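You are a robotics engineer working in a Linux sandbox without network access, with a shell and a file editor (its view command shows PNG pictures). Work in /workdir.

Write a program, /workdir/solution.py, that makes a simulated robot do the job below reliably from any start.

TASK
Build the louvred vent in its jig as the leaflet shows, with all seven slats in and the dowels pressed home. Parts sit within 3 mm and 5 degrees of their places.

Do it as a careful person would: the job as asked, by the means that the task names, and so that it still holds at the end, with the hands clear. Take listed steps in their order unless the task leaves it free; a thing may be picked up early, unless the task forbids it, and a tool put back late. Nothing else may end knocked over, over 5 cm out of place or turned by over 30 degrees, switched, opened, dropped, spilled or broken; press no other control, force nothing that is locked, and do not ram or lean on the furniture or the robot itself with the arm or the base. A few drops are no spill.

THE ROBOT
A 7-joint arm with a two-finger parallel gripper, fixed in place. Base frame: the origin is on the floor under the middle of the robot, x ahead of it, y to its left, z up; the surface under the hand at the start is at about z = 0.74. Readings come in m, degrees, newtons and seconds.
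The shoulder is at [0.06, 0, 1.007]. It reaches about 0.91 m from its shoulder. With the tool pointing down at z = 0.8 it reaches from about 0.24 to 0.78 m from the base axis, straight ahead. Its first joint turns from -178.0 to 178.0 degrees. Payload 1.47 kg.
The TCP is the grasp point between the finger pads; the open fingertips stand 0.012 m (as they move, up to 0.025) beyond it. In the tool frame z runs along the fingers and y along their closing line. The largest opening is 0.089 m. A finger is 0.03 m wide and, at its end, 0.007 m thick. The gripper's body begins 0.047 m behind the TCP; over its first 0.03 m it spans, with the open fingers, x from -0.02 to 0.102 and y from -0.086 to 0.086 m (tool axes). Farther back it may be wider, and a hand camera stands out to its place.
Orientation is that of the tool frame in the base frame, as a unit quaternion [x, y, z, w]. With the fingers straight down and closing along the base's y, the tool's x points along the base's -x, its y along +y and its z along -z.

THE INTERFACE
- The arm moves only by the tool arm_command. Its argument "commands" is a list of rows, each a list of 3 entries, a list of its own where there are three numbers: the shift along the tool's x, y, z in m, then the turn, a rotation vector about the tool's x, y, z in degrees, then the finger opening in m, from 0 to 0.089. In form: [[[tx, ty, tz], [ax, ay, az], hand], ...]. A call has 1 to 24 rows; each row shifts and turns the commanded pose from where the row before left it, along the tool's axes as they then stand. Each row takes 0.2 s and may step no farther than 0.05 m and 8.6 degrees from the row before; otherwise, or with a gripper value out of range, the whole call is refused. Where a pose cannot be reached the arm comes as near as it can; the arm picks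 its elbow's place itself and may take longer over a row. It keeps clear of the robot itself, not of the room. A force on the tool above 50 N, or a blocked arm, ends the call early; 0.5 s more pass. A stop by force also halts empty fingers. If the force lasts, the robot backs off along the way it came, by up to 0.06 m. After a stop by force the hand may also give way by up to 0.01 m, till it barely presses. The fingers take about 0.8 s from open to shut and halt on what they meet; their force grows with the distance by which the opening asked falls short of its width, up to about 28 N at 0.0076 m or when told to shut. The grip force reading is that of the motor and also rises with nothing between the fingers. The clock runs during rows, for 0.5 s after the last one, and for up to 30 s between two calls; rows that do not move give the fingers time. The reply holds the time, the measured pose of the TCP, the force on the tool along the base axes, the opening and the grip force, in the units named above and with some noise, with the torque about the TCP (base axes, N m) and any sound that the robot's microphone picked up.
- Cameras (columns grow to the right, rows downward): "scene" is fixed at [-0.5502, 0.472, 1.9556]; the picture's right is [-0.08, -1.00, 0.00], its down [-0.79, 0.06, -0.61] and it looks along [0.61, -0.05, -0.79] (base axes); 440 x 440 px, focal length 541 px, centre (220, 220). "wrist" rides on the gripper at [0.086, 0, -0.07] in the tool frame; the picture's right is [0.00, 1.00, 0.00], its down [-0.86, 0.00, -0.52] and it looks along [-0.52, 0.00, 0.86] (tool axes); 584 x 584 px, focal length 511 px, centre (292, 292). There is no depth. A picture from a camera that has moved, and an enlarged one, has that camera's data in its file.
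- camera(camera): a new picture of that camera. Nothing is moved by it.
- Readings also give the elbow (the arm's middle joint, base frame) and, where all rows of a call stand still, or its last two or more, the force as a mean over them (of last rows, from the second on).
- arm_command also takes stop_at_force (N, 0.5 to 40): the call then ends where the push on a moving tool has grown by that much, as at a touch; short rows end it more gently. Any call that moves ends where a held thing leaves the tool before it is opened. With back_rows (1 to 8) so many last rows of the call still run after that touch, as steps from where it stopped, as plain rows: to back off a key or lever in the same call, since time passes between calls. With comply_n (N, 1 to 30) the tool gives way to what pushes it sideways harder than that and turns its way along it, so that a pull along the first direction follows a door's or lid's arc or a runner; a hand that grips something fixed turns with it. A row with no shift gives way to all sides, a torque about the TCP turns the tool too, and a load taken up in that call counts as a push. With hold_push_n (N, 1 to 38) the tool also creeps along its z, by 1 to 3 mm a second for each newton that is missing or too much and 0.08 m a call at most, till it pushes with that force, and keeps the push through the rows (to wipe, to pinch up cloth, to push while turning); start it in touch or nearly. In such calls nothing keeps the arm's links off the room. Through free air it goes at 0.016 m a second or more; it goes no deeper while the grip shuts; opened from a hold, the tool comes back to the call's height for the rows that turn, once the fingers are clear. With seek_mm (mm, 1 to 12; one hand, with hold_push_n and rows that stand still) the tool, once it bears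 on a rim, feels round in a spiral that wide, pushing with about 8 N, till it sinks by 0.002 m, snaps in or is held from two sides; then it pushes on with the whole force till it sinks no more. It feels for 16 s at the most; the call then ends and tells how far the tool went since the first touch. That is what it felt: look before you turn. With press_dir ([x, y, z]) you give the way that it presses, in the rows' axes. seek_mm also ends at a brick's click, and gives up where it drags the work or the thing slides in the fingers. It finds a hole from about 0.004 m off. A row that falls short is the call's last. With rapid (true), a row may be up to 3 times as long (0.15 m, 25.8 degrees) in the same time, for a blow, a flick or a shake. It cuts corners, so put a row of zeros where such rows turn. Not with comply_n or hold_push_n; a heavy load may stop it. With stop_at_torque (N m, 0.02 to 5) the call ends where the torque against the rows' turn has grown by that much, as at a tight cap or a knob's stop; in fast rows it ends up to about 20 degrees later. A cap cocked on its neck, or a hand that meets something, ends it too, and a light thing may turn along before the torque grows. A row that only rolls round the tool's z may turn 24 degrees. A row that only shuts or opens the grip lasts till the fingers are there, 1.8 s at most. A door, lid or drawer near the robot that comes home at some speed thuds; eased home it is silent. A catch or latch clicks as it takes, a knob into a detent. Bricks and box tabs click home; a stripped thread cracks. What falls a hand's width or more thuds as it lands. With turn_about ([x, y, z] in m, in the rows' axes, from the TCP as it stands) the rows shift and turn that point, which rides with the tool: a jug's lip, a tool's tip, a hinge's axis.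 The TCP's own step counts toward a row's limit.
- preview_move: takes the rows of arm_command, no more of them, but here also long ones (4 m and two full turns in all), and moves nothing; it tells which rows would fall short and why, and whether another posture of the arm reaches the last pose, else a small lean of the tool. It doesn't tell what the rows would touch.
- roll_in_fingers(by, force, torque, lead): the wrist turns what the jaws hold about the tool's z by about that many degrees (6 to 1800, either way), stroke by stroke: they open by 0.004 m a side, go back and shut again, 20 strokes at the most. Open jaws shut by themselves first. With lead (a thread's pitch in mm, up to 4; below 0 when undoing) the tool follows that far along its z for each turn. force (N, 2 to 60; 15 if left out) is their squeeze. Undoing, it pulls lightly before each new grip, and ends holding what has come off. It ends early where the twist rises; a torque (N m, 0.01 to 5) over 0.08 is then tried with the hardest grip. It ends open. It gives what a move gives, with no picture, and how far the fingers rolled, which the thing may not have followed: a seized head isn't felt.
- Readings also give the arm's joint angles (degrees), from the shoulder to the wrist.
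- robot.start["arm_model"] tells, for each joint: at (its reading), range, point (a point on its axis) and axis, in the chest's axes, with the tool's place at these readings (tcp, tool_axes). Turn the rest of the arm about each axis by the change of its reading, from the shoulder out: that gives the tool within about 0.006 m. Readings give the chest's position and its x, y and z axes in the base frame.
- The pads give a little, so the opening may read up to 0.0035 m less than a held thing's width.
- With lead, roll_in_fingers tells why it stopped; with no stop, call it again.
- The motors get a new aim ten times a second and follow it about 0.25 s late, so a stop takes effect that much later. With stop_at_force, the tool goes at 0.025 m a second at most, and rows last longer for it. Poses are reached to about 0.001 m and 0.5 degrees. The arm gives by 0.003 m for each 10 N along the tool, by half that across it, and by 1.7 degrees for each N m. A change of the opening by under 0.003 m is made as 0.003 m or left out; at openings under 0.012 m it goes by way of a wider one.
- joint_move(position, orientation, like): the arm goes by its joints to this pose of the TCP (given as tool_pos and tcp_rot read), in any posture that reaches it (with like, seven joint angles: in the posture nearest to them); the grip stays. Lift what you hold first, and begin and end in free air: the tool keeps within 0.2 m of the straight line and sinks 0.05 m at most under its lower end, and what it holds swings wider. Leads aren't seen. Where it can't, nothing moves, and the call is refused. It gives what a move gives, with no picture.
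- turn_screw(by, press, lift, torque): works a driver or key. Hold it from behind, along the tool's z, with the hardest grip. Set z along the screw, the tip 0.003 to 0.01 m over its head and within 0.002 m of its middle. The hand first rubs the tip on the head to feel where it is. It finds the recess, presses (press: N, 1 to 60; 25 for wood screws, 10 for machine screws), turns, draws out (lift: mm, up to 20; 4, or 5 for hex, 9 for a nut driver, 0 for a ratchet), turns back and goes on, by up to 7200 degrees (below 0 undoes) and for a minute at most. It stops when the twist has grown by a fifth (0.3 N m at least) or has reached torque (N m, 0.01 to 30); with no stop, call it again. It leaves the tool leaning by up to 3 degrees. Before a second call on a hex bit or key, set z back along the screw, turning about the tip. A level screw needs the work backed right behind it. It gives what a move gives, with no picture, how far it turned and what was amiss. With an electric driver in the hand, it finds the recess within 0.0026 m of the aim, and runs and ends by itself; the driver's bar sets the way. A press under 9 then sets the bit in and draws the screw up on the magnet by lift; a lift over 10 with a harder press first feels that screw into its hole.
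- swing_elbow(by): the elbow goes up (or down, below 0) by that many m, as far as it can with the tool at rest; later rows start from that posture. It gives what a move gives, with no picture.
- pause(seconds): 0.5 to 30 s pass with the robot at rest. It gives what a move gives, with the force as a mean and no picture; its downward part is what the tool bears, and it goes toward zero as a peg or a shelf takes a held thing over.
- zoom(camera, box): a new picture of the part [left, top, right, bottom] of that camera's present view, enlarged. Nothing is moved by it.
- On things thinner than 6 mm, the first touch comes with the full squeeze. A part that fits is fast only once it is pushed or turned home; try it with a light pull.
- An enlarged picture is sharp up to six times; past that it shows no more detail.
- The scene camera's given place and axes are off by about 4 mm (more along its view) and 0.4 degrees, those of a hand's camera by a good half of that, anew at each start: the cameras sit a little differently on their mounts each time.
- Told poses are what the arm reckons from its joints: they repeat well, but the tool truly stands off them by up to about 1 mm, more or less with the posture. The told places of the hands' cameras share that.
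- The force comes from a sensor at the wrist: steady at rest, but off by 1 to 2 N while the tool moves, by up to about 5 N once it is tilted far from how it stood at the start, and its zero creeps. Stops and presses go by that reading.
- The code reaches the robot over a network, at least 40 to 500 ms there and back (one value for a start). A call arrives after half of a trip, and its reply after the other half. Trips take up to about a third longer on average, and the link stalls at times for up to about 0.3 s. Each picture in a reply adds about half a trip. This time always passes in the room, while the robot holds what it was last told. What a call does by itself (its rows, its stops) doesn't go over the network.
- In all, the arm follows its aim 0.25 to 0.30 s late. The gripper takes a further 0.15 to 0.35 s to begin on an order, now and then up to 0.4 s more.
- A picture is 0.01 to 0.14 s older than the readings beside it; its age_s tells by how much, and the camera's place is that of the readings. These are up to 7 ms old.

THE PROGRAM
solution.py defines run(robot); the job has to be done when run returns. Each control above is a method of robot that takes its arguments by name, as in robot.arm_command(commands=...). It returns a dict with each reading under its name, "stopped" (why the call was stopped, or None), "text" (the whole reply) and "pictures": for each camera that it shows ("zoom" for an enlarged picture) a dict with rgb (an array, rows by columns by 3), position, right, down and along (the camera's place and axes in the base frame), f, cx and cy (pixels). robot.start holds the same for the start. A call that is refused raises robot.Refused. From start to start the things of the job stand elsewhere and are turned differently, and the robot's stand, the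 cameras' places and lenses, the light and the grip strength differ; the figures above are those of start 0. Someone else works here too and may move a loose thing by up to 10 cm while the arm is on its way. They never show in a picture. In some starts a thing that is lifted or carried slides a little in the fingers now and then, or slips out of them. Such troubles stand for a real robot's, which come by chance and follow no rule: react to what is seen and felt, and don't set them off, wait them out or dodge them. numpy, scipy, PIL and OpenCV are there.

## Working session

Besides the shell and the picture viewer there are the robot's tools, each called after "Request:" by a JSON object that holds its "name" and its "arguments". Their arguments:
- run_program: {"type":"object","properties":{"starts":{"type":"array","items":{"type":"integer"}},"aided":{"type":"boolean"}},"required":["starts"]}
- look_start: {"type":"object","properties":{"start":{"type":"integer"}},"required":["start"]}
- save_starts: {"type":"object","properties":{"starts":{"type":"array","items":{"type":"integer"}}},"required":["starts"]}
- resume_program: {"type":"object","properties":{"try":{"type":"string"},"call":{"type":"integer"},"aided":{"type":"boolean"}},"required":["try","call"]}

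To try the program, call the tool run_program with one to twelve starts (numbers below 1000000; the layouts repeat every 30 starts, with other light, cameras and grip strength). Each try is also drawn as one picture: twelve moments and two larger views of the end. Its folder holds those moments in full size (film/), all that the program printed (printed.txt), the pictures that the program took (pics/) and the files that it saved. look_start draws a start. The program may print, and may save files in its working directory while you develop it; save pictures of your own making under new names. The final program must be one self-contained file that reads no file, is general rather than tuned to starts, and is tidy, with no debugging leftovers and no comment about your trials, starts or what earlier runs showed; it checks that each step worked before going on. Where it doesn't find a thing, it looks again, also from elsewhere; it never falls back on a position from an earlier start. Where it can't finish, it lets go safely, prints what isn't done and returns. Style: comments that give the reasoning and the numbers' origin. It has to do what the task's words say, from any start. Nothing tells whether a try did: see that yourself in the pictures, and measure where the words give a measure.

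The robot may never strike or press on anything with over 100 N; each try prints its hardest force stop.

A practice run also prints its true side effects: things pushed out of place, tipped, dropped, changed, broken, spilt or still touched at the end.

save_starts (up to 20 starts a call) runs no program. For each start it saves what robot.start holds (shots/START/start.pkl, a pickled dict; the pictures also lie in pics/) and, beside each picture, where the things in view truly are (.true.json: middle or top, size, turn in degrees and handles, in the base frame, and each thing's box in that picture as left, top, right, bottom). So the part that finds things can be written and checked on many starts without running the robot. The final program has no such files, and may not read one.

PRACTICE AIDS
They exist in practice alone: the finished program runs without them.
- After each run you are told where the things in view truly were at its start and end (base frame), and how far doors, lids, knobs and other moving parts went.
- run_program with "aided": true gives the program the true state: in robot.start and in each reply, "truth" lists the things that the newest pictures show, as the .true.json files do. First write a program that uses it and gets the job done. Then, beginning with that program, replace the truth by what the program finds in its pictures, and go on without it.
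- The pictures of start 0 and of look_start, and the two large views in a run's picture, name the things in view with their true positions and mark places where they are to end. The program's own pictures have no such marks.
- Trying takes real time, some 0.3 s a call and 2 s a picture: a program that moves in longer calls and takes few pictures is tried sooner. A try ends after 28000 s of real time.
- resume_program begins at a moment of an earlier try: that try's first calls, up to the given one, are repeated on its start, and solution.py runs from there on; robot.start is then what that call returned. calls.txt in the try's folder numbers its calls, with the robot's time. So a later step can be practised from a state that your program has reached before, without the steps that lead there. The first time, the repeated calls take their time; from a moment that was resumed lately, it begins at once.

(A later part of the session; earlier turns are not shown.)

View /workdir/pics/v.png

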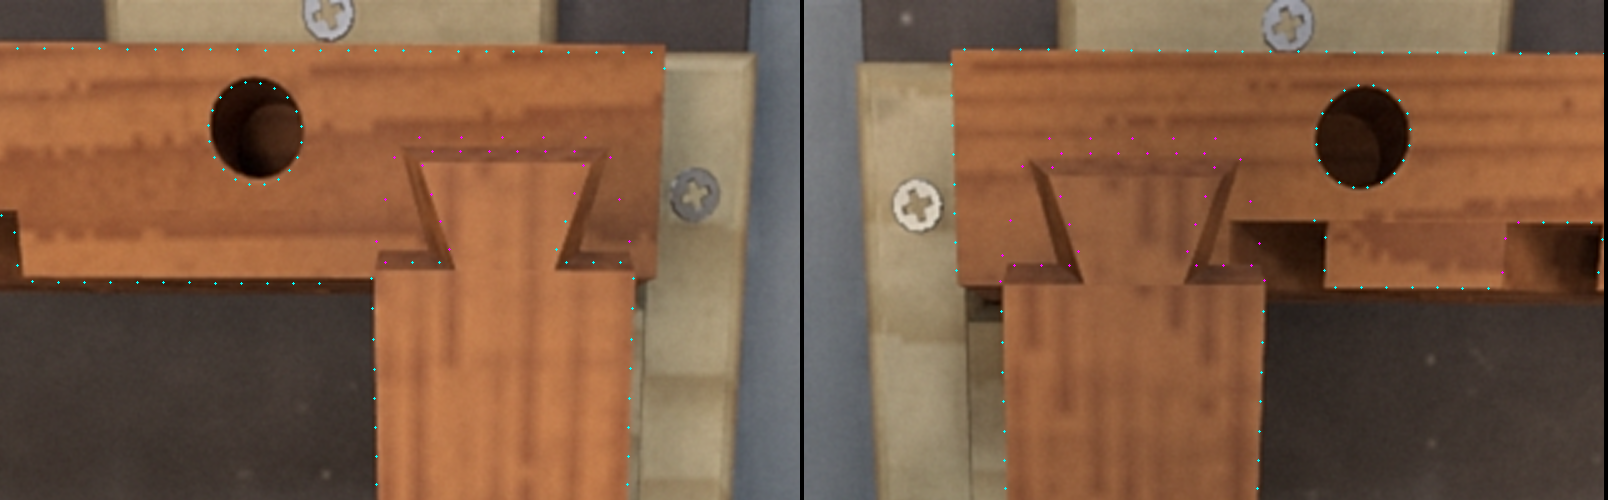

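```bash
cd /workdir && ls -la src dev runs && wc -l src/*.py && cat src/a_head.py src/b_arm.py
```

```text
dev:
total 72
drwxr-xr-x 2 agent agent 4096 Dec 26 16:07 .
drwxr-xr-x 8 agent agent 4096 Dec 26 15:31 ..
-rw-r--r-- 1 agent agent  474 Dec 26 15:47 cal5.pkl
-rw-r--r-- 1 agent agent  474 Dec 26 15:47 cal8.pkl
-rw-r--r-- 1 agent agent  985 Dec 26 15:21 jigs.pkl
-rw-r--r-- 1 agent agent 1317 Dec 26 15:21 jigs.py
-rw-r--r-- 1 agent agent 1372 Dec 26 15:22 kin.py
-rw-r--r-- 1 agent agent 1295 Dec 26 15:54 lib.py
-rw-r--r-- 1 agent agent 1705 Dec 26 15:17 m2.py
-rw-r--r-- 1 agent agent 3101 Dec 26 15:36 m3.py
-rw-r--r-- 1 agent agent 1958 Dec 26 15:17 meas.py
-rw-r--r-- 1 agent agent  569 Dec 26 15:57 mk.py
-rw-r--r-- 1 agent agent  671 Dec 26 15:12 mont.py
-rw-r--r-- 1 agent agent 1262 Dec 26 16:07 ov.py
-rw-r--r-- 1 agent agent 2140 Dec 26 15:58 plantest.py
-rw-r--r-- 1 agent agent 3902 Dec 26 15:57 wrap.py
-rw-r--r-- 1 agent agent 3042 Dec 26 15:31 x1.py
-rw-r--r-- 1 agent agent 2192 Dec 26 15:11 xbase.py

runs:
total 40
drwxr-xr-x 10 agent agent 4096 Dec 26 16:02 .
drwxr-xr-x  8 agent agent 4096 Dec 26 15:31 ..
drwxr-xr-x  3 agent agent 4096 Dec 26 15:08 002_start1
drwxr-xr-x  4 agent agent 4096 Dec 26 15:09 003_start1
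drwxr-xr-x  4 agent agent 4096 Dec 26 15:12 004_start2
drwxr-xr-x  4 agent agent 4096 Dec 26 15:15 005_start2
drwxr-xr-x  4 agent agent 4096 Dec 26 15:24 006_start12
drwxr-xr-x  4 agent agent 4096 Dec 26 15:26 007_start12
drwxr-xr-x  4 agent agent 4096 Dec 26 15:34 008_start12
drwxr-xr-x  4 agent agent 4096 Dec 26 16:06 009_start12

src:
total 84
drwxr-xr-x 2 agent agent  4096 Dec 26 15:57 .
drwxr-xr-x 8 agent agent  4096 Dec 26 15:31 ..
-rw-r--r-- 1 agent agent  3873 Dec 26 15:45 a_head.py
-rw-r--r-- 1 agent agent  9588 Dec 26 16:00 b_arm.py
-rw-r--r-- 1 agent agent 11382 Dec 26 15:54 c_eyes.py
-rw-r--r-- 1 agent agent  5862 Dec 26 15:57 d_parts.py
-rw-r--r-- 1 agent agent  5805 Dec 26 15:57 e_find.py
-rw-r--r-- 1 agent agent  8542 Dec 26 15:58 f_plan.py
-rw-r--r-- 1 agent agent 17669 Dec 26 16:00 g_build.py
  136 src/a_head.py
  203 src/b_arm.py
  215 src/c_eyes.py
  102 src/d_parts.py
  114 src/e_find.py
  165 src/f_plan.py
  327 src/g_build.py
 1262 total
"""Build the louvred vent: two jambs, two end rails, seven slats, four dowels, two cover strips.

Poses are 4 x 4 matrices in the base frame, lengths are metres and angles degrees.
The jig's frame has its origin in the middle of the plate's top, x along the jambs and away
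from the robot, y to the left and z up.
"""
import itertools
import re

import cv2
import numpy as np
import scipy.fft
from scipy.ndimage import gaussian_filter1d
from scipy.spatial import ConvexHull
from scipy.spatial.transform import Rotation

MM = 0.001


class Trouble(Exception):
    """A step did not work; the caller may look again and retry."""


# ---------------------------------------------------------------------------- poses

def pose(rot=None, pos=(0, 0, 0)):
    T = np.eye(4)
    if rot is not None:
        T[:3, :3] = rot
    T[:3, 3] = pos
    return T


def shift(x=0.0, y=0.0, z=0.0):
    return pose(pos=(x, y, z))


def turn(axis, degrees):
    return pose(Rotation.from_euler(axis, degrees, degrees=True).as_matrix())


def nudge(v):
    """A pose from a shift (m) and a rotation vector (rad)."""
    return pose(Rotation.from_rotvec(v[3:]).as_matrix(), v[:3])


def inv(T):
    return pose(T[:3, :3].T, -T[:3, :3].T @ T[:3, 3])


def apply(T, points):
    return np.asarray(points) @ T[:3, :3].T + T[:3, 3]


def rotvec(T):
    return Rotation.from_matrix(T[:3, :3]).as_rotvec()


def apart(A, B):
    """Distance and angle between two poses."""
    D = inv(A) @ B
    return np.linalg.norm(D[:3, 3]), np.degrees(np.linalg.norm(rotvec(D)))


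def between(A, B, s):
    """The pose a fraction s of the way from A to B."""
    rot = A[:3, :3] @ Rotation.from_rotvec(s * rotvec(inv(A) @ B)).as_matrix()
    return pose(rot, A[:3, 3] + s * (B[:3, 3] - A[:3, 3]))


def flat(x, y, z, heading):
    return shift(x, y, z) @ turn('z', heading)


def heading(v):
    return np.degrees(np.arctan2(v[1], v[0]))


def wrap(degrees):
    return (degrees + 180) % 360 - 180


def raised(T, by):
    return shift(z=by) @ T


def box(x, y, z):
    """A box from its three spans, as (pose, half sizes)."""
    spans = np.array([x, y, z], float)
    return pose(pos=spans.mean(1)), np.abs(spans[:, 1] - spans[:, 0]) / 2


def placed(T, boxes):
    return [(T @ B, half) for B, half in boxes]


CORNERS = np.array(list(itertools.product((-1, 1), repeat=3)), float)


def box_outline(boxes, spacing):
    """Points along the twelve edges of each box."""
    points = []
    for B, half in boxes:
        for axis in range(3):
            along = np.linspace(-1, 1, 2 + int(2 * half[axis] / spacing))
            for corner in CORNERS[CORNERS[:, axis] > 0]:
                line = np.tile(corner, (len(along), 1))
                line[:, axis] = along
                points.append(apply(B, line * half))
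    return np.vstack(points)


def gap(points, boxes):
    """Least distance from the points to the boxes, below zero inside one."""
    middle = points.mean(0)
    reach = np.linalg.norm(points - middle, axis=1).max()
    least = 0.05
    for B, half in boxes:
        if np.linalg.norm(np.maximum(np.abs((middle - B[:3, 3]) @ B[:3, :3]) - half, 0)) - reach > max(least, 0):
            continue
        out = np.abs((points - B[:3, 3]) @ B[:3, :3]) - half
        least = min(least, (np.linalg.norm(np.maximum(out, 0), axis=1) + np.minimum(out.max(1), 0)).min())
    return least


def hidden(eye, points, boxes):
    """Which points have a box between them and the eye."""
    blocked = np.zeros(len(points), bool)
    for B, half in boxes:
        origin = (eye - B[:3, 3]) @ B[:3, :3]
        rays = (points - eye) @ B[:3, :3]
        rays[np.abs(rays) < 1e-9] = 1e-9
        a, b = (-half - origin) / rays, (half - origin) / rays
        enter, leave = np.minimum(a, b).max(1), np.maximum(a, b).min(1)
        blocked |= (enter < leave) & (leave > 0) & (enter < 1)
    return blocked


# ---------------------------------------------------------------------------- the hand and the arm

OPEN = 0.089
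DOWN = turn('x', 180)  # fingers down, the camera on the +x side
CAMERA_TILT = 31.15    # the wrist camera looks this far from the fingers' direction
WRIST_CAMERA = shift(0.0856, 0, -0.0696) @ turn('y', -CAMERA_TILT) @ turn('z', 90)


def tip(opening):
    """How far the fingertips stand beyond the TCP; the linkage swings them along an arc."""
    return np.interp(opening, [0, 0.02, 0.045, 0.07, OPEN], [0.0244, 0.0252, 0.0236, 0.0185, 0.0124])


def finger_boxes(opening):
    """Pads, their backing and the linkage in the tool frame, as measured on the hand's outline."""
    t, w = tip(opening), opening / 2
    elbow_y = np.interp(opening, [0, 0.02, 0.045, OPEN], [0.051, 0.061, 0.071, 0.086])
    elbow_z = np.interp(opening, [0, 0.02, 0.045, OPEN], [-0.036, -0.041, -0.049, -0.066])
    boxes = []
    for side in (-1, 1):
        boxes += [box((-0.016, 0.016), (side * w, side * (w + 0.007)), (t - 0.040, t)),
                  box((-0.008, 0.008), (side * (w + 0.007), side * (w + 0.0135)), (t - 0.050, t - 0.008)),
                  box((-0.014, 0.014), (side * (w + 0.004), side * (w + 0.016)), (t - 0.066, t - 0.038))]
        a, b = np.array([0, side * (w + 0.014), t - 0.047]), np.array([0, side * elbow_y, elbow_z])
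        slope = np.degrees(np.arctan2(b[2] - a[2], b[1] - a[1]))
        boxes.append((shift(*(a + b) / 2) @ turn('x', slope) @ shift(z=-side * 0.006),
                      np.array([0.007, np.linalg.norm(b - a) / 2, 0.007])))
    return boxes


BODY_BOXES = [box((-0.028, 0.028), (-0.052, 0.052), (-0.080, -0.047)),
              box((-0.036, 0.036), (-0.052, 0.052), (-0.150, -0.080)),
              box((-0.058, -0.034), (-0.017, 0.017), (-0.120, -0.080)),   # the cable's plug
              box((0.071, 0.108), (-0.014, 0.014), (-0.100, -0.063)),     # the camera
              box((-0.045, 0.045), (-0.045, 0.045), (-0.290, -0.150))]    # the last wrist link
BODY_POINTS = box_outline(BODY_BOXES, 0.008)


class Hand:
    """The hand at one opening, with what it holds, as boxes and as points on their edges."""

    def __init__(self, opening, load=()):
        fingers = finger_boxes(opening)
        self.boxes = fingers + BODY_BOXES + list(load)
        self.points = np.vstack([box_outline(fingers + list(load), 0.005), BODY_POINTS])

    def lowest(self, T):
        return (self.points @ T[2, :3]).min() + T[2, 3]


class Kinematics:
    """The arm's model from robot.start, used to choose poses that it reaches in an easy posture."""

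    def __init__(self, start):
        model, chest = start['arm_model'], np.array(start['chest position'])
        self.zero = np.array(model['at'])
        self.low, self.high = np.array(model['range']).T + [[5], [-5]]
        self.points = np.array(model['point']) + chest
        self.axes = np.array(model['axis']) / np.linalg.norm(model['axis'], axis=1)[:, None]
        self.tool = pose(Rotation.from_matrix(np.array(model['tool_axes']).T).as_matrix(), model['tcp'] + chest)
        self.shoulder = self.points[1]

    def forward(self, q):
        """The tool's pose, and a point on and the direction of each joint's axis."""
        turns = Rotation.from_rotvec(self.axes * np.radians(q - self.zero)[:, None]).as_matrix()
        R, t = np.eye(3), np.zeros(3)
        points, axes = np.empty((7, 3)), np.empty((7, 3))
        for i in range(7):
            points[i], axes[i] = R @ self.points[i] + t, R @ self.axes[i]
            R = R @ turns[i]
            t = points[i] - R @ self.points[i]
        return pose(R, t) @ self.tool, points, axes

    def bearing(self, point):
        return heading(point - self.shoulder)

    def radius(self, point):
        return np.linalg.norm((point - self.shoulder)[:2])

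    def solve_from(self, T, q):
        """Damped Newton steps with joint 3 held, since it only swings the elbow."""
        q, free = np.array(q, float), [0, 1, 3, 4, 5, 6]
        for _ in range(30):
            now, points, axes = self.forward(q)
            error = np.r_[T[:3, 3] - now[:3, 3], 0.3 * rotvec(T @ inv(now))]
            if np.linalg.norm(error) < 0.3 * MM:
                return q
            J = np.vstack([np.cross(axes, now[:3, 3] - points).T, 0.3 * axes.T])[:, free]
            step = np.degrees(np.linalg.solve(J.T @ J + 2e-4 * np.eye(6), J.T @ error))
            q[free] += step * min(1, 25 / np.abs(step).max())
            q = np.clip(q, self.low, self.high)
        return None

    def solve(self, T):
        """Joint angles that reach T with the elbow up and the wrist bent inward, or None."""
        behind = apply(T, (0, 0, -0.247))  # where the last joint's axis passes the wrist
        span = np.linalg.norm(behind - self.shoulder)
        if not 0.17 < span < 0.72 or self.radius(behind) < 0.13:
            return None
        arm = [self.bearing(behind), np.interp(span, (0.2, 0.45, 0.7), (-30, 5, 65)), 0,
               np.interp(span, (0.2, 0.45, 0.7), (170, 125, 30))]
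        wrist = self.forward(np.r_[arm, 0, 0, 0])[0][:3, :3].T @ T[:3, :3]
        q5, q6, q7 = heading(-wrist[:, 2]), np.degrees(np.arccos(wrist[2, 2])), -heading(wrist[2])
        for roll in (q7, -np.sign(q7) * 165)[:1 + (abs(q7) > 150)]:
            q = self.solve_from(T, np.clip(arm + [q5, q6, roll], self.low, self.high))
            if q is not None and 14 < q[3] < 175 and q[5] > 12 and abs(q[4]) < 120:
                return q
        return None

    @staticmethod
    def strain(q):
        """Zero for an easy posture, about one where the arm is nearly stretched or folded or a joint near its end."""
        return (np.maximum([(35 - q[3]) / 20, (q[3] - 155) / 15, (30 - q[5]) / 20, (abs(q[4]) - 80) / 40,
                            (abs(q[6]) - 155) / 15], 0) ** 2).sum()

    def link_points(self, q):
        """The centre line of the forearm and wrist; these links are about 0.05 m in radius."""
        points = self.forward(q)[1]
        return np.vstack([np.linspace(points[3], points[4], 8), np.linspace(points[4], points[6], 4)])


class Arm:
    """Sends rows. They are relative to the commanded pose, so that pose is kept here as `aim`."""

    def __init__(self, robot):
        self.robot = robot
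        self.reply = robot.start
        self.kinematics = Kinematics(robot.start)
        self.aim = self.measured
        self.aim_is_exact = False
        self.opening = OPEN

    @property
    def measured(self):
        return pose(Rotation.from_quat(self.reply['tcp_rot']).as_matrix(), self.reply['tool_pos'])

    @property
    def joints(self):
        return np.array(self.reply['joint angles'])

    def follow(self, poses, step=0.03, degrees=7.0, rest=0, **options):
        """Go through the poses in straight lines; returns the reason of a stop, or None."""
        path = [self.aim]
        for T in poses:
            start = path[-1]
            distance, angle = apart(start, T)
            count = int(max(1, np.ceil(distance / step - 1e-6), np.ceil(angle / degrees - 1e-6)))
            path += [between(start, T, (i + 1) / count) for i in range(count)]
        path += [path[-1]] * rest
        for first in range(0, len(path) - 1, 24):
            part = path[first:first + 25]
            steps = [inv(A) @ B for A, B in zip(part, part[1:])]
            rows = [[D[:3, 3].tolist(), np.degrees(rotvec(D)).tolist(), float(self.opening)] for D in steps]
            self.reply = self.robot.arm_command(commands=rows, **options)
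            self.aim = part[-1]
            if self.reply['stopped']:
                self.aim = self.stopped_at(part)
                self.aim_is_exact = False
                return self.reply['stopped']
        return None

    def stopped_at(self, path):
        """After a stop at a touch the commanded pose lies on the row's line, abreast of the tool."""
        row = re.search(r'row (\d+)', self.reply['stopped'])
        if not row or "row's line" not in self.reply['stopped']:
            return self.measured
        A, B = path[int(row.group(1)) - 1], path[int(row.group(1))]
        line = B[:3, 3] - A[:3, 3]
        if np.linalg.norm(line) < 1e-6:
            return B
        along = (self.measured[:3, 3] - A[:3, 3]) @ line / (line @ line)
        return pose(B[:3, :3], A[:3, 3] + along * line)

    def move(self, *poses, **options):
        """A move through free air, which has to arrive."""
        stopped = self.follow(poses, **options)
        if stopped:
            raise Trouble('a move was stopped: ' + stopped)
        distance, angle = apart(self.measured, self.aim)
        if distance > 4 * MM or angle > 2:
            self.aim, self.aim_is_exact = self.measured, False
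            raise Trouble('a pose was not reached')

    def set_fingers(self, opening):
        self.opening = opening
        self.follow([self.aim], rest=2)
        return self.reply['width']

    def take_posture(self, q):
        """In free air: take the planned posture, which also makes `aim` exact again."""
        if self.aim_is_exact and np.abs(self.joints - q).max() < 12:
            return
        try:
            self.reply = self.robot.joint_move(position=self.aim[:3, 3].tolist(), like=q.tolist(),
                                               orientation=Rotation.from_matrix(self.aim[:3, :3]).as_quat().tolist())
        except self.robot.Refused:
            return
        self.aim_is_exact = not self.reply['stopped']
        if self.reply['stopped']:
            self.aim = self.measured
            raise Trouble('a change of posture was stopped')
```

```bash
cd /workdir && cat src/c_eyes.py src/d_parts.py
```

```text
# ---------------------------------------------------------------------------- seeing

# Mixes of red, green and blue in which a thing stands out as brighter than what is round it.
WOOD = (1.0, 0.0, -1.0)    # any wood against the grey table, the dark plate or its own shaded side
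RED = (1.4, -1.4, 0.0)     # the frame's red wood, also against pale wood
PALE = (0.0, 1.6, -1.6)
BRIGHT = (0.3, 0.4, 0.3)
CONTRAST = 25.0            # a step of this many grey levels is more than grain or a soft shadow


def edge_points(a, b, out, face, back, spacing):
    """Rows of (point, direction, way out of the thing, normal to face the eye, normal to face away)."""
    length = np.linalg.norm(b - a)
    count = max(1, round(length / spacing))
    return [[a + (b - a) * (i + 0.5) / count, (b - a) / length, out, face, back] for i in range(count)]


def face_edges(outline, z, spacing=0.003):
    """The rim of a level face: anticlockwise round the material, clockwise round a hole in it."""
    corners, up = np.c_[outline, np.full(len(outline), z)], np.array([0, 0, 1.0])
    return np.array([row for a, b in zip(corners, np.roll(corners, -1, 0))
                     for row in edge_points(a, b, np.cross(b - a, up) / np.linalg.norm(b - a), up, -up, spacing)])


def rectangle(x, y):
    return np.array([(x[0], y[0]), (x[1], y[0]), (x[1], y[1]), (x[0], y[1])])


def hole_edges(x, y, z, radius):
    angles = -np.linspace(0, 2 * np.pi, 20, endpoint=False)
    return face_edges(np.c_[np.cos(angles), np.sin(angles)] * radius / np.cos(np.pi / 20) + (x, y), z, radius)


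def hull_edges(corners, spacing=0.003):
    """The edges of a convex body; each counts only while it lies on the body's outline."""
    hull, rows = ConvexHull(corners), []
    normals = hull.equations[:, :3]
    for i, triangle in enumerate(hull.simplices):
        for k, j in enumerate(hull.neighbors[i]):
            if normals[i] @ normals[j] < 0.9999:
                a, b = corners[np.delete(triangle, k)]
                rows += edge_points(a, b, normals[i] + normals[j], normals[i], normals[j], spacing)
    return np.array(rows)


def moved(T, edges):
    edges = edges @ T[:3, :3].T
    edges[:, 0] += T[:3, 3]
    return edges


class Camera:
    """Holds how a camera truly sits against its told place; all its pictures share that."""

    def __init__(self):
        self.error = np.eye(4)


class Picture:
    def __init__(self, data, camera):
        axes = np.array([data['right'], data['down'], data['along']]).T
        self.told = pose(Rotation.from_matrix(axes).as_matrix(), data['position'])
        self.camera, self.f = camera, data['f']
        self.middle = np.array([data['cx'], data['cy']]) - 0.5
        self.rgb = data['rgb'].astype(np.float32)

    @property
    def pose(self):
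        return self.told @ self.camera.error

    @property
    def tool(self):
        """The wrist camera's place is told more finely than the tool's."""
        return self.told @ inv(WRIST_CAMERA)

    def pixels(self, points):
        p = apply(inv(self.pose), points)
        return self.middle + self.f * p[..., :2] / np.maximum(p[..., 2:], 1e-3)

    def cover(self, boxes, margin):
        """Blank out what these boxes hide."""
        for B, half in boxes:
            points = box_outline([(B, half + margin)], 0.01)
            points = points[apply(inv(self.pose), points)[:, 2] > 0.005]
            if len(points) > 2:
                cv2.fillConvexPoly(self.rgb, cv2.convexHull(self.pixels(points).round().astype(np.int32)), (np.nan,) * 3)

    def sample(self, points, tint):
        """The tint at an array (rows by columns) of points in the room; NaN where they are not seen."""
        uv = np.clip(self.pixels(points), -9, 9999).astype(np.float32)
        return cv2.remap(self.rgb, uv, None, cv2.INTER_LINEAR, borderValue=(np.nan,) * 3) @ np.float32(tint)

    def profiles(self, edges, offsets, tint, screens):
        """For each edge point in view, how far the tint drops at these offsets across the edge."""
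        eye = self.pose[:3, 3]
        point, along, out, face, back = edges.transpose(1, 0, 2)
        distance = np.linalg.norm(point - eye, axis=1)
        ray = (point - eye) / distance[:, None]
        across = np.cross(along, ray)
        size = np.linalg.norm(across, axis=1)
        uv = self.pixels(point)
        seen = (((face * ray).sum(1) < 0) & ((back * ray).sum(1) >= 0) & (size > 0.25)
                & ((uv > 0) & (uv < self.rgb.shape[1])).all(1))
        seen[seen] = ~hidden(eye, point[seen] - 1.5 * MM * ray[seen], screens)
        if not seen.any():
            return np.empty((0, 3)), np.empty((0, 3)), np.empty(0), np.empty((0, len(offsets)))
        across = (across * (np.sign((across * out).sum(1)) / np.maximum(size, 1e-9))[:, None])[seen]
        point, along, pixel = point[seen], along[seen], distance[seen] / self.f
        step = offsets[1] - offsets[0]
        blur = max(1.0, 0.8 * np.median(pixel) / step)
        pad = int(3 * blur + 0.5)
        line = point[:, None] + (offsets[0] + step * np.arange(-pad, len(offsets) + pad))[:, None] * across[:, None]
        values = np.mean([self.sample(line + k * 0.5 * MM * along[:, None], tint) for k in (-1, 0, 1)], 0)
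        drop = -gaussian_filter1d(values, blur, order=1, truncate=3)[:, pad:-pad] * blur * np.sqrt(2 * np.pi)
        keep = np.isfinite(drop[:, len(offsets) // 2])
        return point[keep], across[keep], pixel[keep], np.nan_to_num(drop[keep])


def fit(edges, guess, pictures, spread, tint=WOOD, screens=(), camera_spread=None):
    """Lay a thing's edges on the pictures.

    spread is how far the guess may be off along (m) and about (degrees) its own axes. With
    camera_spread the camera's mounting is adjusted as well. Returns the pose, the share of the
    edge points in view that lie on a clear edge, and their number.
    """
    to_radians = np.repeat([1, np.pi / 180], 3)
    sigma = np.r_[spread * to_radians, camera_spread * to_radians if camera_spread else np.zeros(6)]
    camera, mounting = pictures[0].camera, pictures[0].camera.error
    lever = np.linalg.norm(edges[:, 0], axis=1).max()
    reach = np.clip(2.5 * max(sigma[:3].max(), sigma[3:6].max() * lever, 2 * sigma[6:9].max()), 2 * MM, 0.03)
    draws = np.random.default_rng(0).normal(size=(1500, 12)) * (np.arange(1500) > 0)[:, None]
    x, T, scatter = np.zeros(12), guess, 1.0   # x counts in spreads
    reaches = [reach]
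    while reaches[-1] > 2.5 * MM:
        reaches.append(reaches[-1] / 2)
    for stage, reach in enumerate(reaches + reaches[-1:] * 2):
        offsets = np.linspace(-reach, reach, 41)
        slopes, pixels, drops = [], [], []
        for picture in pictures:
            point, across, pixel, drop = picture.profiles(moved(T, edges), offsets, tint, screens)
            twists = [np.c_[across @ F[:3, :3], np.cross(point - F[:3, 3], across) @ F[:3, :3]]
                      for F in (T, picture.pose)]
            slopes.append(np.c_[twists[0], -twists[1]] * sigma)
            pixels.append(pixel)
            drops.append(drop)
        slope, pixel, drop = np.vstack(slopes), np.concatenate(pixels), np.vstack(drops)
        if len(drop) < 8:
            camera.error = mounting
            return guess, 0.0, 0
        rows, step = np.arange(len(drop)), offsets[1] - offsets[0]
        change = np.zeros(12)
        if stage < len(reaches) - 1:
            # Far from the answer the nearest edge may be the wrong one, so try many poses first.
            reward = np.pad(gaussian_filter1d(np.tanh(drop / CONTRAST), 1.5), ((0, 0), (1, 1)))
            some = rows[::1 + len(rows) // 500]
            trials = draws * scatter
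            at = np.clip(np.rint(trials @ slope[some].T / step).astype(int) + 21, 0, 42)
            change = trials[np.argmax(reward[some, at].mean(1) - 0.002 * ((x + trials) ** 2).sum(1))]
            scatter /= 2
        expected = slope @ change
        near = np.maximum(reach / 5, 1.5 * pixel)
        peaks = np.pad((drop[:, 1:-1] >= drop[:, :-2]) & (drop[:, 1:-1] > drop[:, 2:]), ((0, 0), (1, 1)))
        merit = peaks * np.maximum(drop, 0) * np.exp(-0.5 * ((offsets - expected[:, None]) / near[:, None]) ** 2)
        at = np.clip(merit.argmax(1), 1, 39)
        before, top, after = (drop[rows, at + k] for k in (-1, 0, 1))
        found = offsets[at] + step * np.clip(0.5 * (after - before) / np.maximum(2 * top - before - after, 1e-6), -1, 1)
        clear = peaks[rows, at] * np.tanh(np.maximum(top, 0) / (2 * CONTRAST)) ** 2
        noise = np.maximum(0.6 * pixel, reach / 12)
        for _ in range(4):
            # Neighbours along an edge share their errors, so ten points count as one.
            weight = clear / (1 + ((found - slope @ change) / noise) ** 2) ** 2 / noise ** 2 / 10
            change = np.linalg.solve(slope.T @ (weight[:, None] * slope) + np.eye(12), slope.T @ (weight * found) - x)
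        x += change
        T, camera.error = guess @ nudge(x[:6] * sigma[:6]), mounting @ nudge(x[6:] * sigma[6:])
    on_edge = (clear > 0.1) & (np.abs(found - slope @ change) < np.maximum(1.2 * pixel, 0.5 * MM))
    return T, on_edge.mean(), int(on_edge.sum())


class Plan:
    """The pictures laid on one level. Edges at that height agree in all of them; others smear."""

    def __init__(self, pictures, frame, x, y, cell, tint=WOOD):
        self.frame, self.cell = frame @ shift(x[0], y[0]), cell
        columns, rows = np.meshgrid(np.arange(0, x[1] - x[0], cell), np.arange(0, y[1] - y[0], cell))
        points = apply(self.frame, np.dstack([columns, rows, 0 * rows]))
        self.slope, views = np.zeros((2,) + rows.shape, np.float32), np.zeros(rows.shape, np.float32)
        for picture in pictures:
            image = cv2.GaussianBlur(picture.sample(points, tint), (3, 3), 0.7)
            slope = np.array([cv2.Sobel(image, cv2.CV_32F, 1, 0), cv2.Sobel(image, cv2.CV_32F, 0, 1)]) / 3
            size = np.hypot(*slope) + 1e-3
            views += np.isfinite(size)
            self.slope += np.nan_to_num(slope / size * np.tanh(size / (1.5 * CONTRAST)))
        self.slope /= np.maximum(views, 1)

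    def search(self, edges, turns, count):
        """The best places of a face's rim, as (score, pose); the poses lie in the plan's level."""
        half = int(np.linalg.norm(edges[:, 0, :2], axis=1).max() / self.cell) + 4
        size = [cv2.getOptimalDFTSize(n + half) for n in self.slope.shape[1:]]
        spectra = scipy.fft.rfft2(self.slope, size)
        best, best_turn = np.full(self.slope.shape[1:], -1.0), np.zeros(self.slope.shape[1:])
        for degrees in turns:
            turned = moved(turn('z', degrees), edges)
            column, row = np.rint(-turned[:, 0, :2] / self.cell).astype(int).T
            stencil = np.zeros([2] + size, np.float32)
            for axis in (0, 1):
                np.add.at(stencil[axis], (row, column), -turned[:, 2, axis] / len(edges))
            score = scipy.fft.irfft2((spectra * scipy.fft.rfft2(stencil)).sum(0), size)[:len(best), :best.shape[1]]
            best_turn[score > best] = degrees
            best = np.maximum(best, score)
        rows, columns = np.nonzero(best == cv2.dilate(best, np.ones((7, 7))))
        order = np.argsort(-best[rows, columns])[:count]
        return [(best[r, c], self.frame @ flat(c * self.cell, r * self.cell, 0, best_turn[r, c]))
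                for r, c in zip(rows[order], columns[order])]


# ---------------------------------------------------------------------------- the kit
# All sizes were measured in close pictures of the parts. A part's frame lies in its middle, with
# x along its length, y across its thickness and z up as it is built in.

PLATE = 0.012                                  # the jig's plate above the bench
JAMB_Y = 0.082                                 # a jamb's middle; the jig leaves it 1 mm each way
SOCKET_X = 0.131                               # the dovetail sockets
MOUTHS = -0.114 + 0.031 * np.arange(7)         # where the grooves break through a jamb's top
HOLE_X, HOLE_Y, HOLE_DEPTH = 0.105, 0.0036, 0.018
SLOTS = 0.031 * np.arange(-3, 4)               # the slat block's slots
SLOT_FLOOR = 0.008                             # how high a slat stands in its slot
HALF_TURNS = [np.eye(4), turn('z', 180), turn('x', 180), turn('y', 180)]


def chamfered(half, by):
    return np.vstack([CORNERS * (np.array(half) - by * (1 - np.eye(3)[axis])) for axis in range(3)])


def mirrored(edges, axis):
    return edges * (1 - 2 * np.eye(3)[axis])


def all_corners(edges):
    edges = np.vstack([edges, mirrored(edges, 0)])
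    return np.vstack([edges, mirrored(edges, 1)])


def jamb_top(side):
    """The top of the left jamb (side 1, its grooves face -y) or of its mirror image."""
    notches = [(x, 0.00545, 0.00545) for x in MOUTHS] + [(x, 0.0059, 0.0078) for x in (-SOCKET_X, SOCKET_X)]
    outline = [(0.15, -0.012), (0.15, 0.012), (-0.15, 0.012), (-0.15, -0.012)]
    for x, mouth, back in sorted(notches):
        outline += [(x - mouth, -0.012), (x - back, -0.005), (x + back, -0.005), (x + mouth, -0.012)]
    edges = np.vstack([face_edges(outline, 0.023)] + [hole_edges(x, HOLE_Y, 0.023, 0.0052) for x in (-HOLE_X, HOLE_X)])
    return edges if side > 0 else mirrored(edges, 1)


def rail_top():
    """The tails and their shoulders are tapered by 1.5 mm, so the top face is that much smaller."""
    end = np.array([(0.0681, -0.009), (0.0681, -0.0034), (0.0751, -0.0057), (0.0751, 0.0057), (0.0681, 0.0034),
                    (0.0681, 0.009)])
    return face_edges(np.vstack([end, -end]), 0.023, 0.002)


def sides(corners):
    """A body's outline without that of its top face."""
    edges = hull_edges(corners)
    return edges[edges[:, 3, 2] < 0.99]


def dowel_corners():
    angles = np.linspace(0, 2 * np.pi, 16, endpoint=False)
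    return np.array([(end * x, radius * np.cos(a), radius * np.sin(a)) for a in angles for end in (-1, 1)
                     for x, radius in ((0.016, 0.0033), (0.0142, 0.005))])


class Kind:
    def __init__(self, name, count, half, edges, red, rests=(np.eye(4),), twins=HALF_TURNS):
        self.name, self.count, self.half, self.edges, self.red = name, count, np.array(half), edges, red
        self.tint = RED if red else WOOD
        self.rests = rests    # the ways it can lie on the bench
        self.twins = twins    # the turns after which it is the same again
        self.points = box_outline([(np.eye(4), self.half)], 0.006)


JAMB_HALF, RAIL_HALF, SLAT_HALF = (0.15, 0.012, 0.023), (0.0766, 0.009, 0.023), (0.0765, 0.0035, 0.025)
STRIP_HALF = (0.15, 0.017, 0.007)
JAMBS = {side: Kind(name, 1, JAMB_HALF, np.vstack([jamb_top(side), sides(CORNERS * JAMB_HALF)]), True, twins=[np.eye(4)])
         for side, name in ((1, 'left jamb'), (-1, 'right jamb'))}
RAIL = Kind('end rail', 2, RAIL_HALF, np.vstack([rail_top(), sides(np.vstack([
    CORNERS * half for half in ((0.0681, 0.009, 0.023), (0.0696, 0.009, 0.019), (0.0751, 0.0057, 0.023),
                                (0.0766, 0.0072, 0.019))]))]), True)
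STRIP = Kind('cover strip', 2, STRIP_HALF, np.vstack(
    [face_edges(rectangle((-0.15, 0.15), (-0.017, 0.017)), 0.007), sides(CORNERS * STRIP_HALF)]
    + [hole_edges(x, 0, 0.007, 0.0054) for x in (-HOLE_X, HOLE_X)]), True)
SLAT = Kind('slat', 7, SLAT_HALF, hull_edges(chamfered(SLAT_HALF, 1.3 * MM), 0.002), False)
SLAT_TOP = SLAT.edges[SLAT.edges[:, 0, 2] > 0.018]   # what shows of it between its neighbours
DOWEL = Kind('dowel', 4, (0.016, 0.005, 0.005), hull_edges(dowel_corners(), 0.001), False)
SLAT_BLOCK = Kind('slat block', 1, (0.045, 0.108, 0.012), hull_edges(CORNERS * (0.045, 0.108, 0.012)), False)
DOWEL_BLOCK = Kind('dowel block', 1, (0.075, 0.02, 0.01), hull_edges(CORNERS * (0.075, 0.02, 0.01)), False)
KINDS = [*JAMBS.values(), RAIL, SLAT, DOWEL, STRIP, SLAT_BLOCK, DOWEL_BLOCK]

# The jig: side blocks, and end stops with a filler between the jambs. Its screw heads lie flush
# with the blocks and look the same from all sides, so they serve to measure the camera's mounting.
JIG_BOXES = ([box((-0.165, 0.165), (-0.110, 0.110), (-PLATE, 0))]
             + [box((a * 0.080, a * 0.140), (b * 0.095, b * 0.113), (0, 0.0135)) for a in (-1, 1) for b in (-1, 1)]
             + [box((a * 0.151, a * 0.167), (-0.099, 0.099), (0, 0.0135)) for a in (-1, 1)]
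             + [box((a * 0.140, a * 0.151), (-0.069, 0.069), (0, 0.0135)) for a in (-1, 1)])
END_STOP = np.array([(0.140, -0.069), (0.151, -0.069), (0.151, -0.099), (0.167, -0.099), (0.167, 0.099),
                     (0.151, 0.099), (0.151, 0.069), (0.140, 0.069)])
JIG_RIMS = np.vstack([face_edges(END_STOP, 0), face_edges(-END_STOP, 0),
                      all_corners(face_edges(rectangle((0.080, 0.140), (0.095, 0.113)), 0))])
JIG_RIM_Z = 0.012
JIG_SCREWS = all_corners(np.vstack([hole_edges(x, y, 0.0135, 0.0034) for x, y in ((0.159, 0.082), (0.110, 0.104))]))

# The leaflet is an A3 sheet on an easel; its frame lies in the middle of its foot, x to the back.
SHEET = turn('y', -60)
LEAFLET_EDGES = moved(SHEET, face_edges(rectangle((0, 0.3), (-0.21, 0.21)), 0))
LEAFLET_BOXES = (placed(SHEET, [box((0, 0.305), (-0.212, 0.212), (-0.01, 0.002))])
                 + [box((0.15, 0.2), (-0.212, 0.212), (-0.004, 0.265)), box((0, 0.2), (-0.212, 0.212), (-0.004, 0.004))])
```

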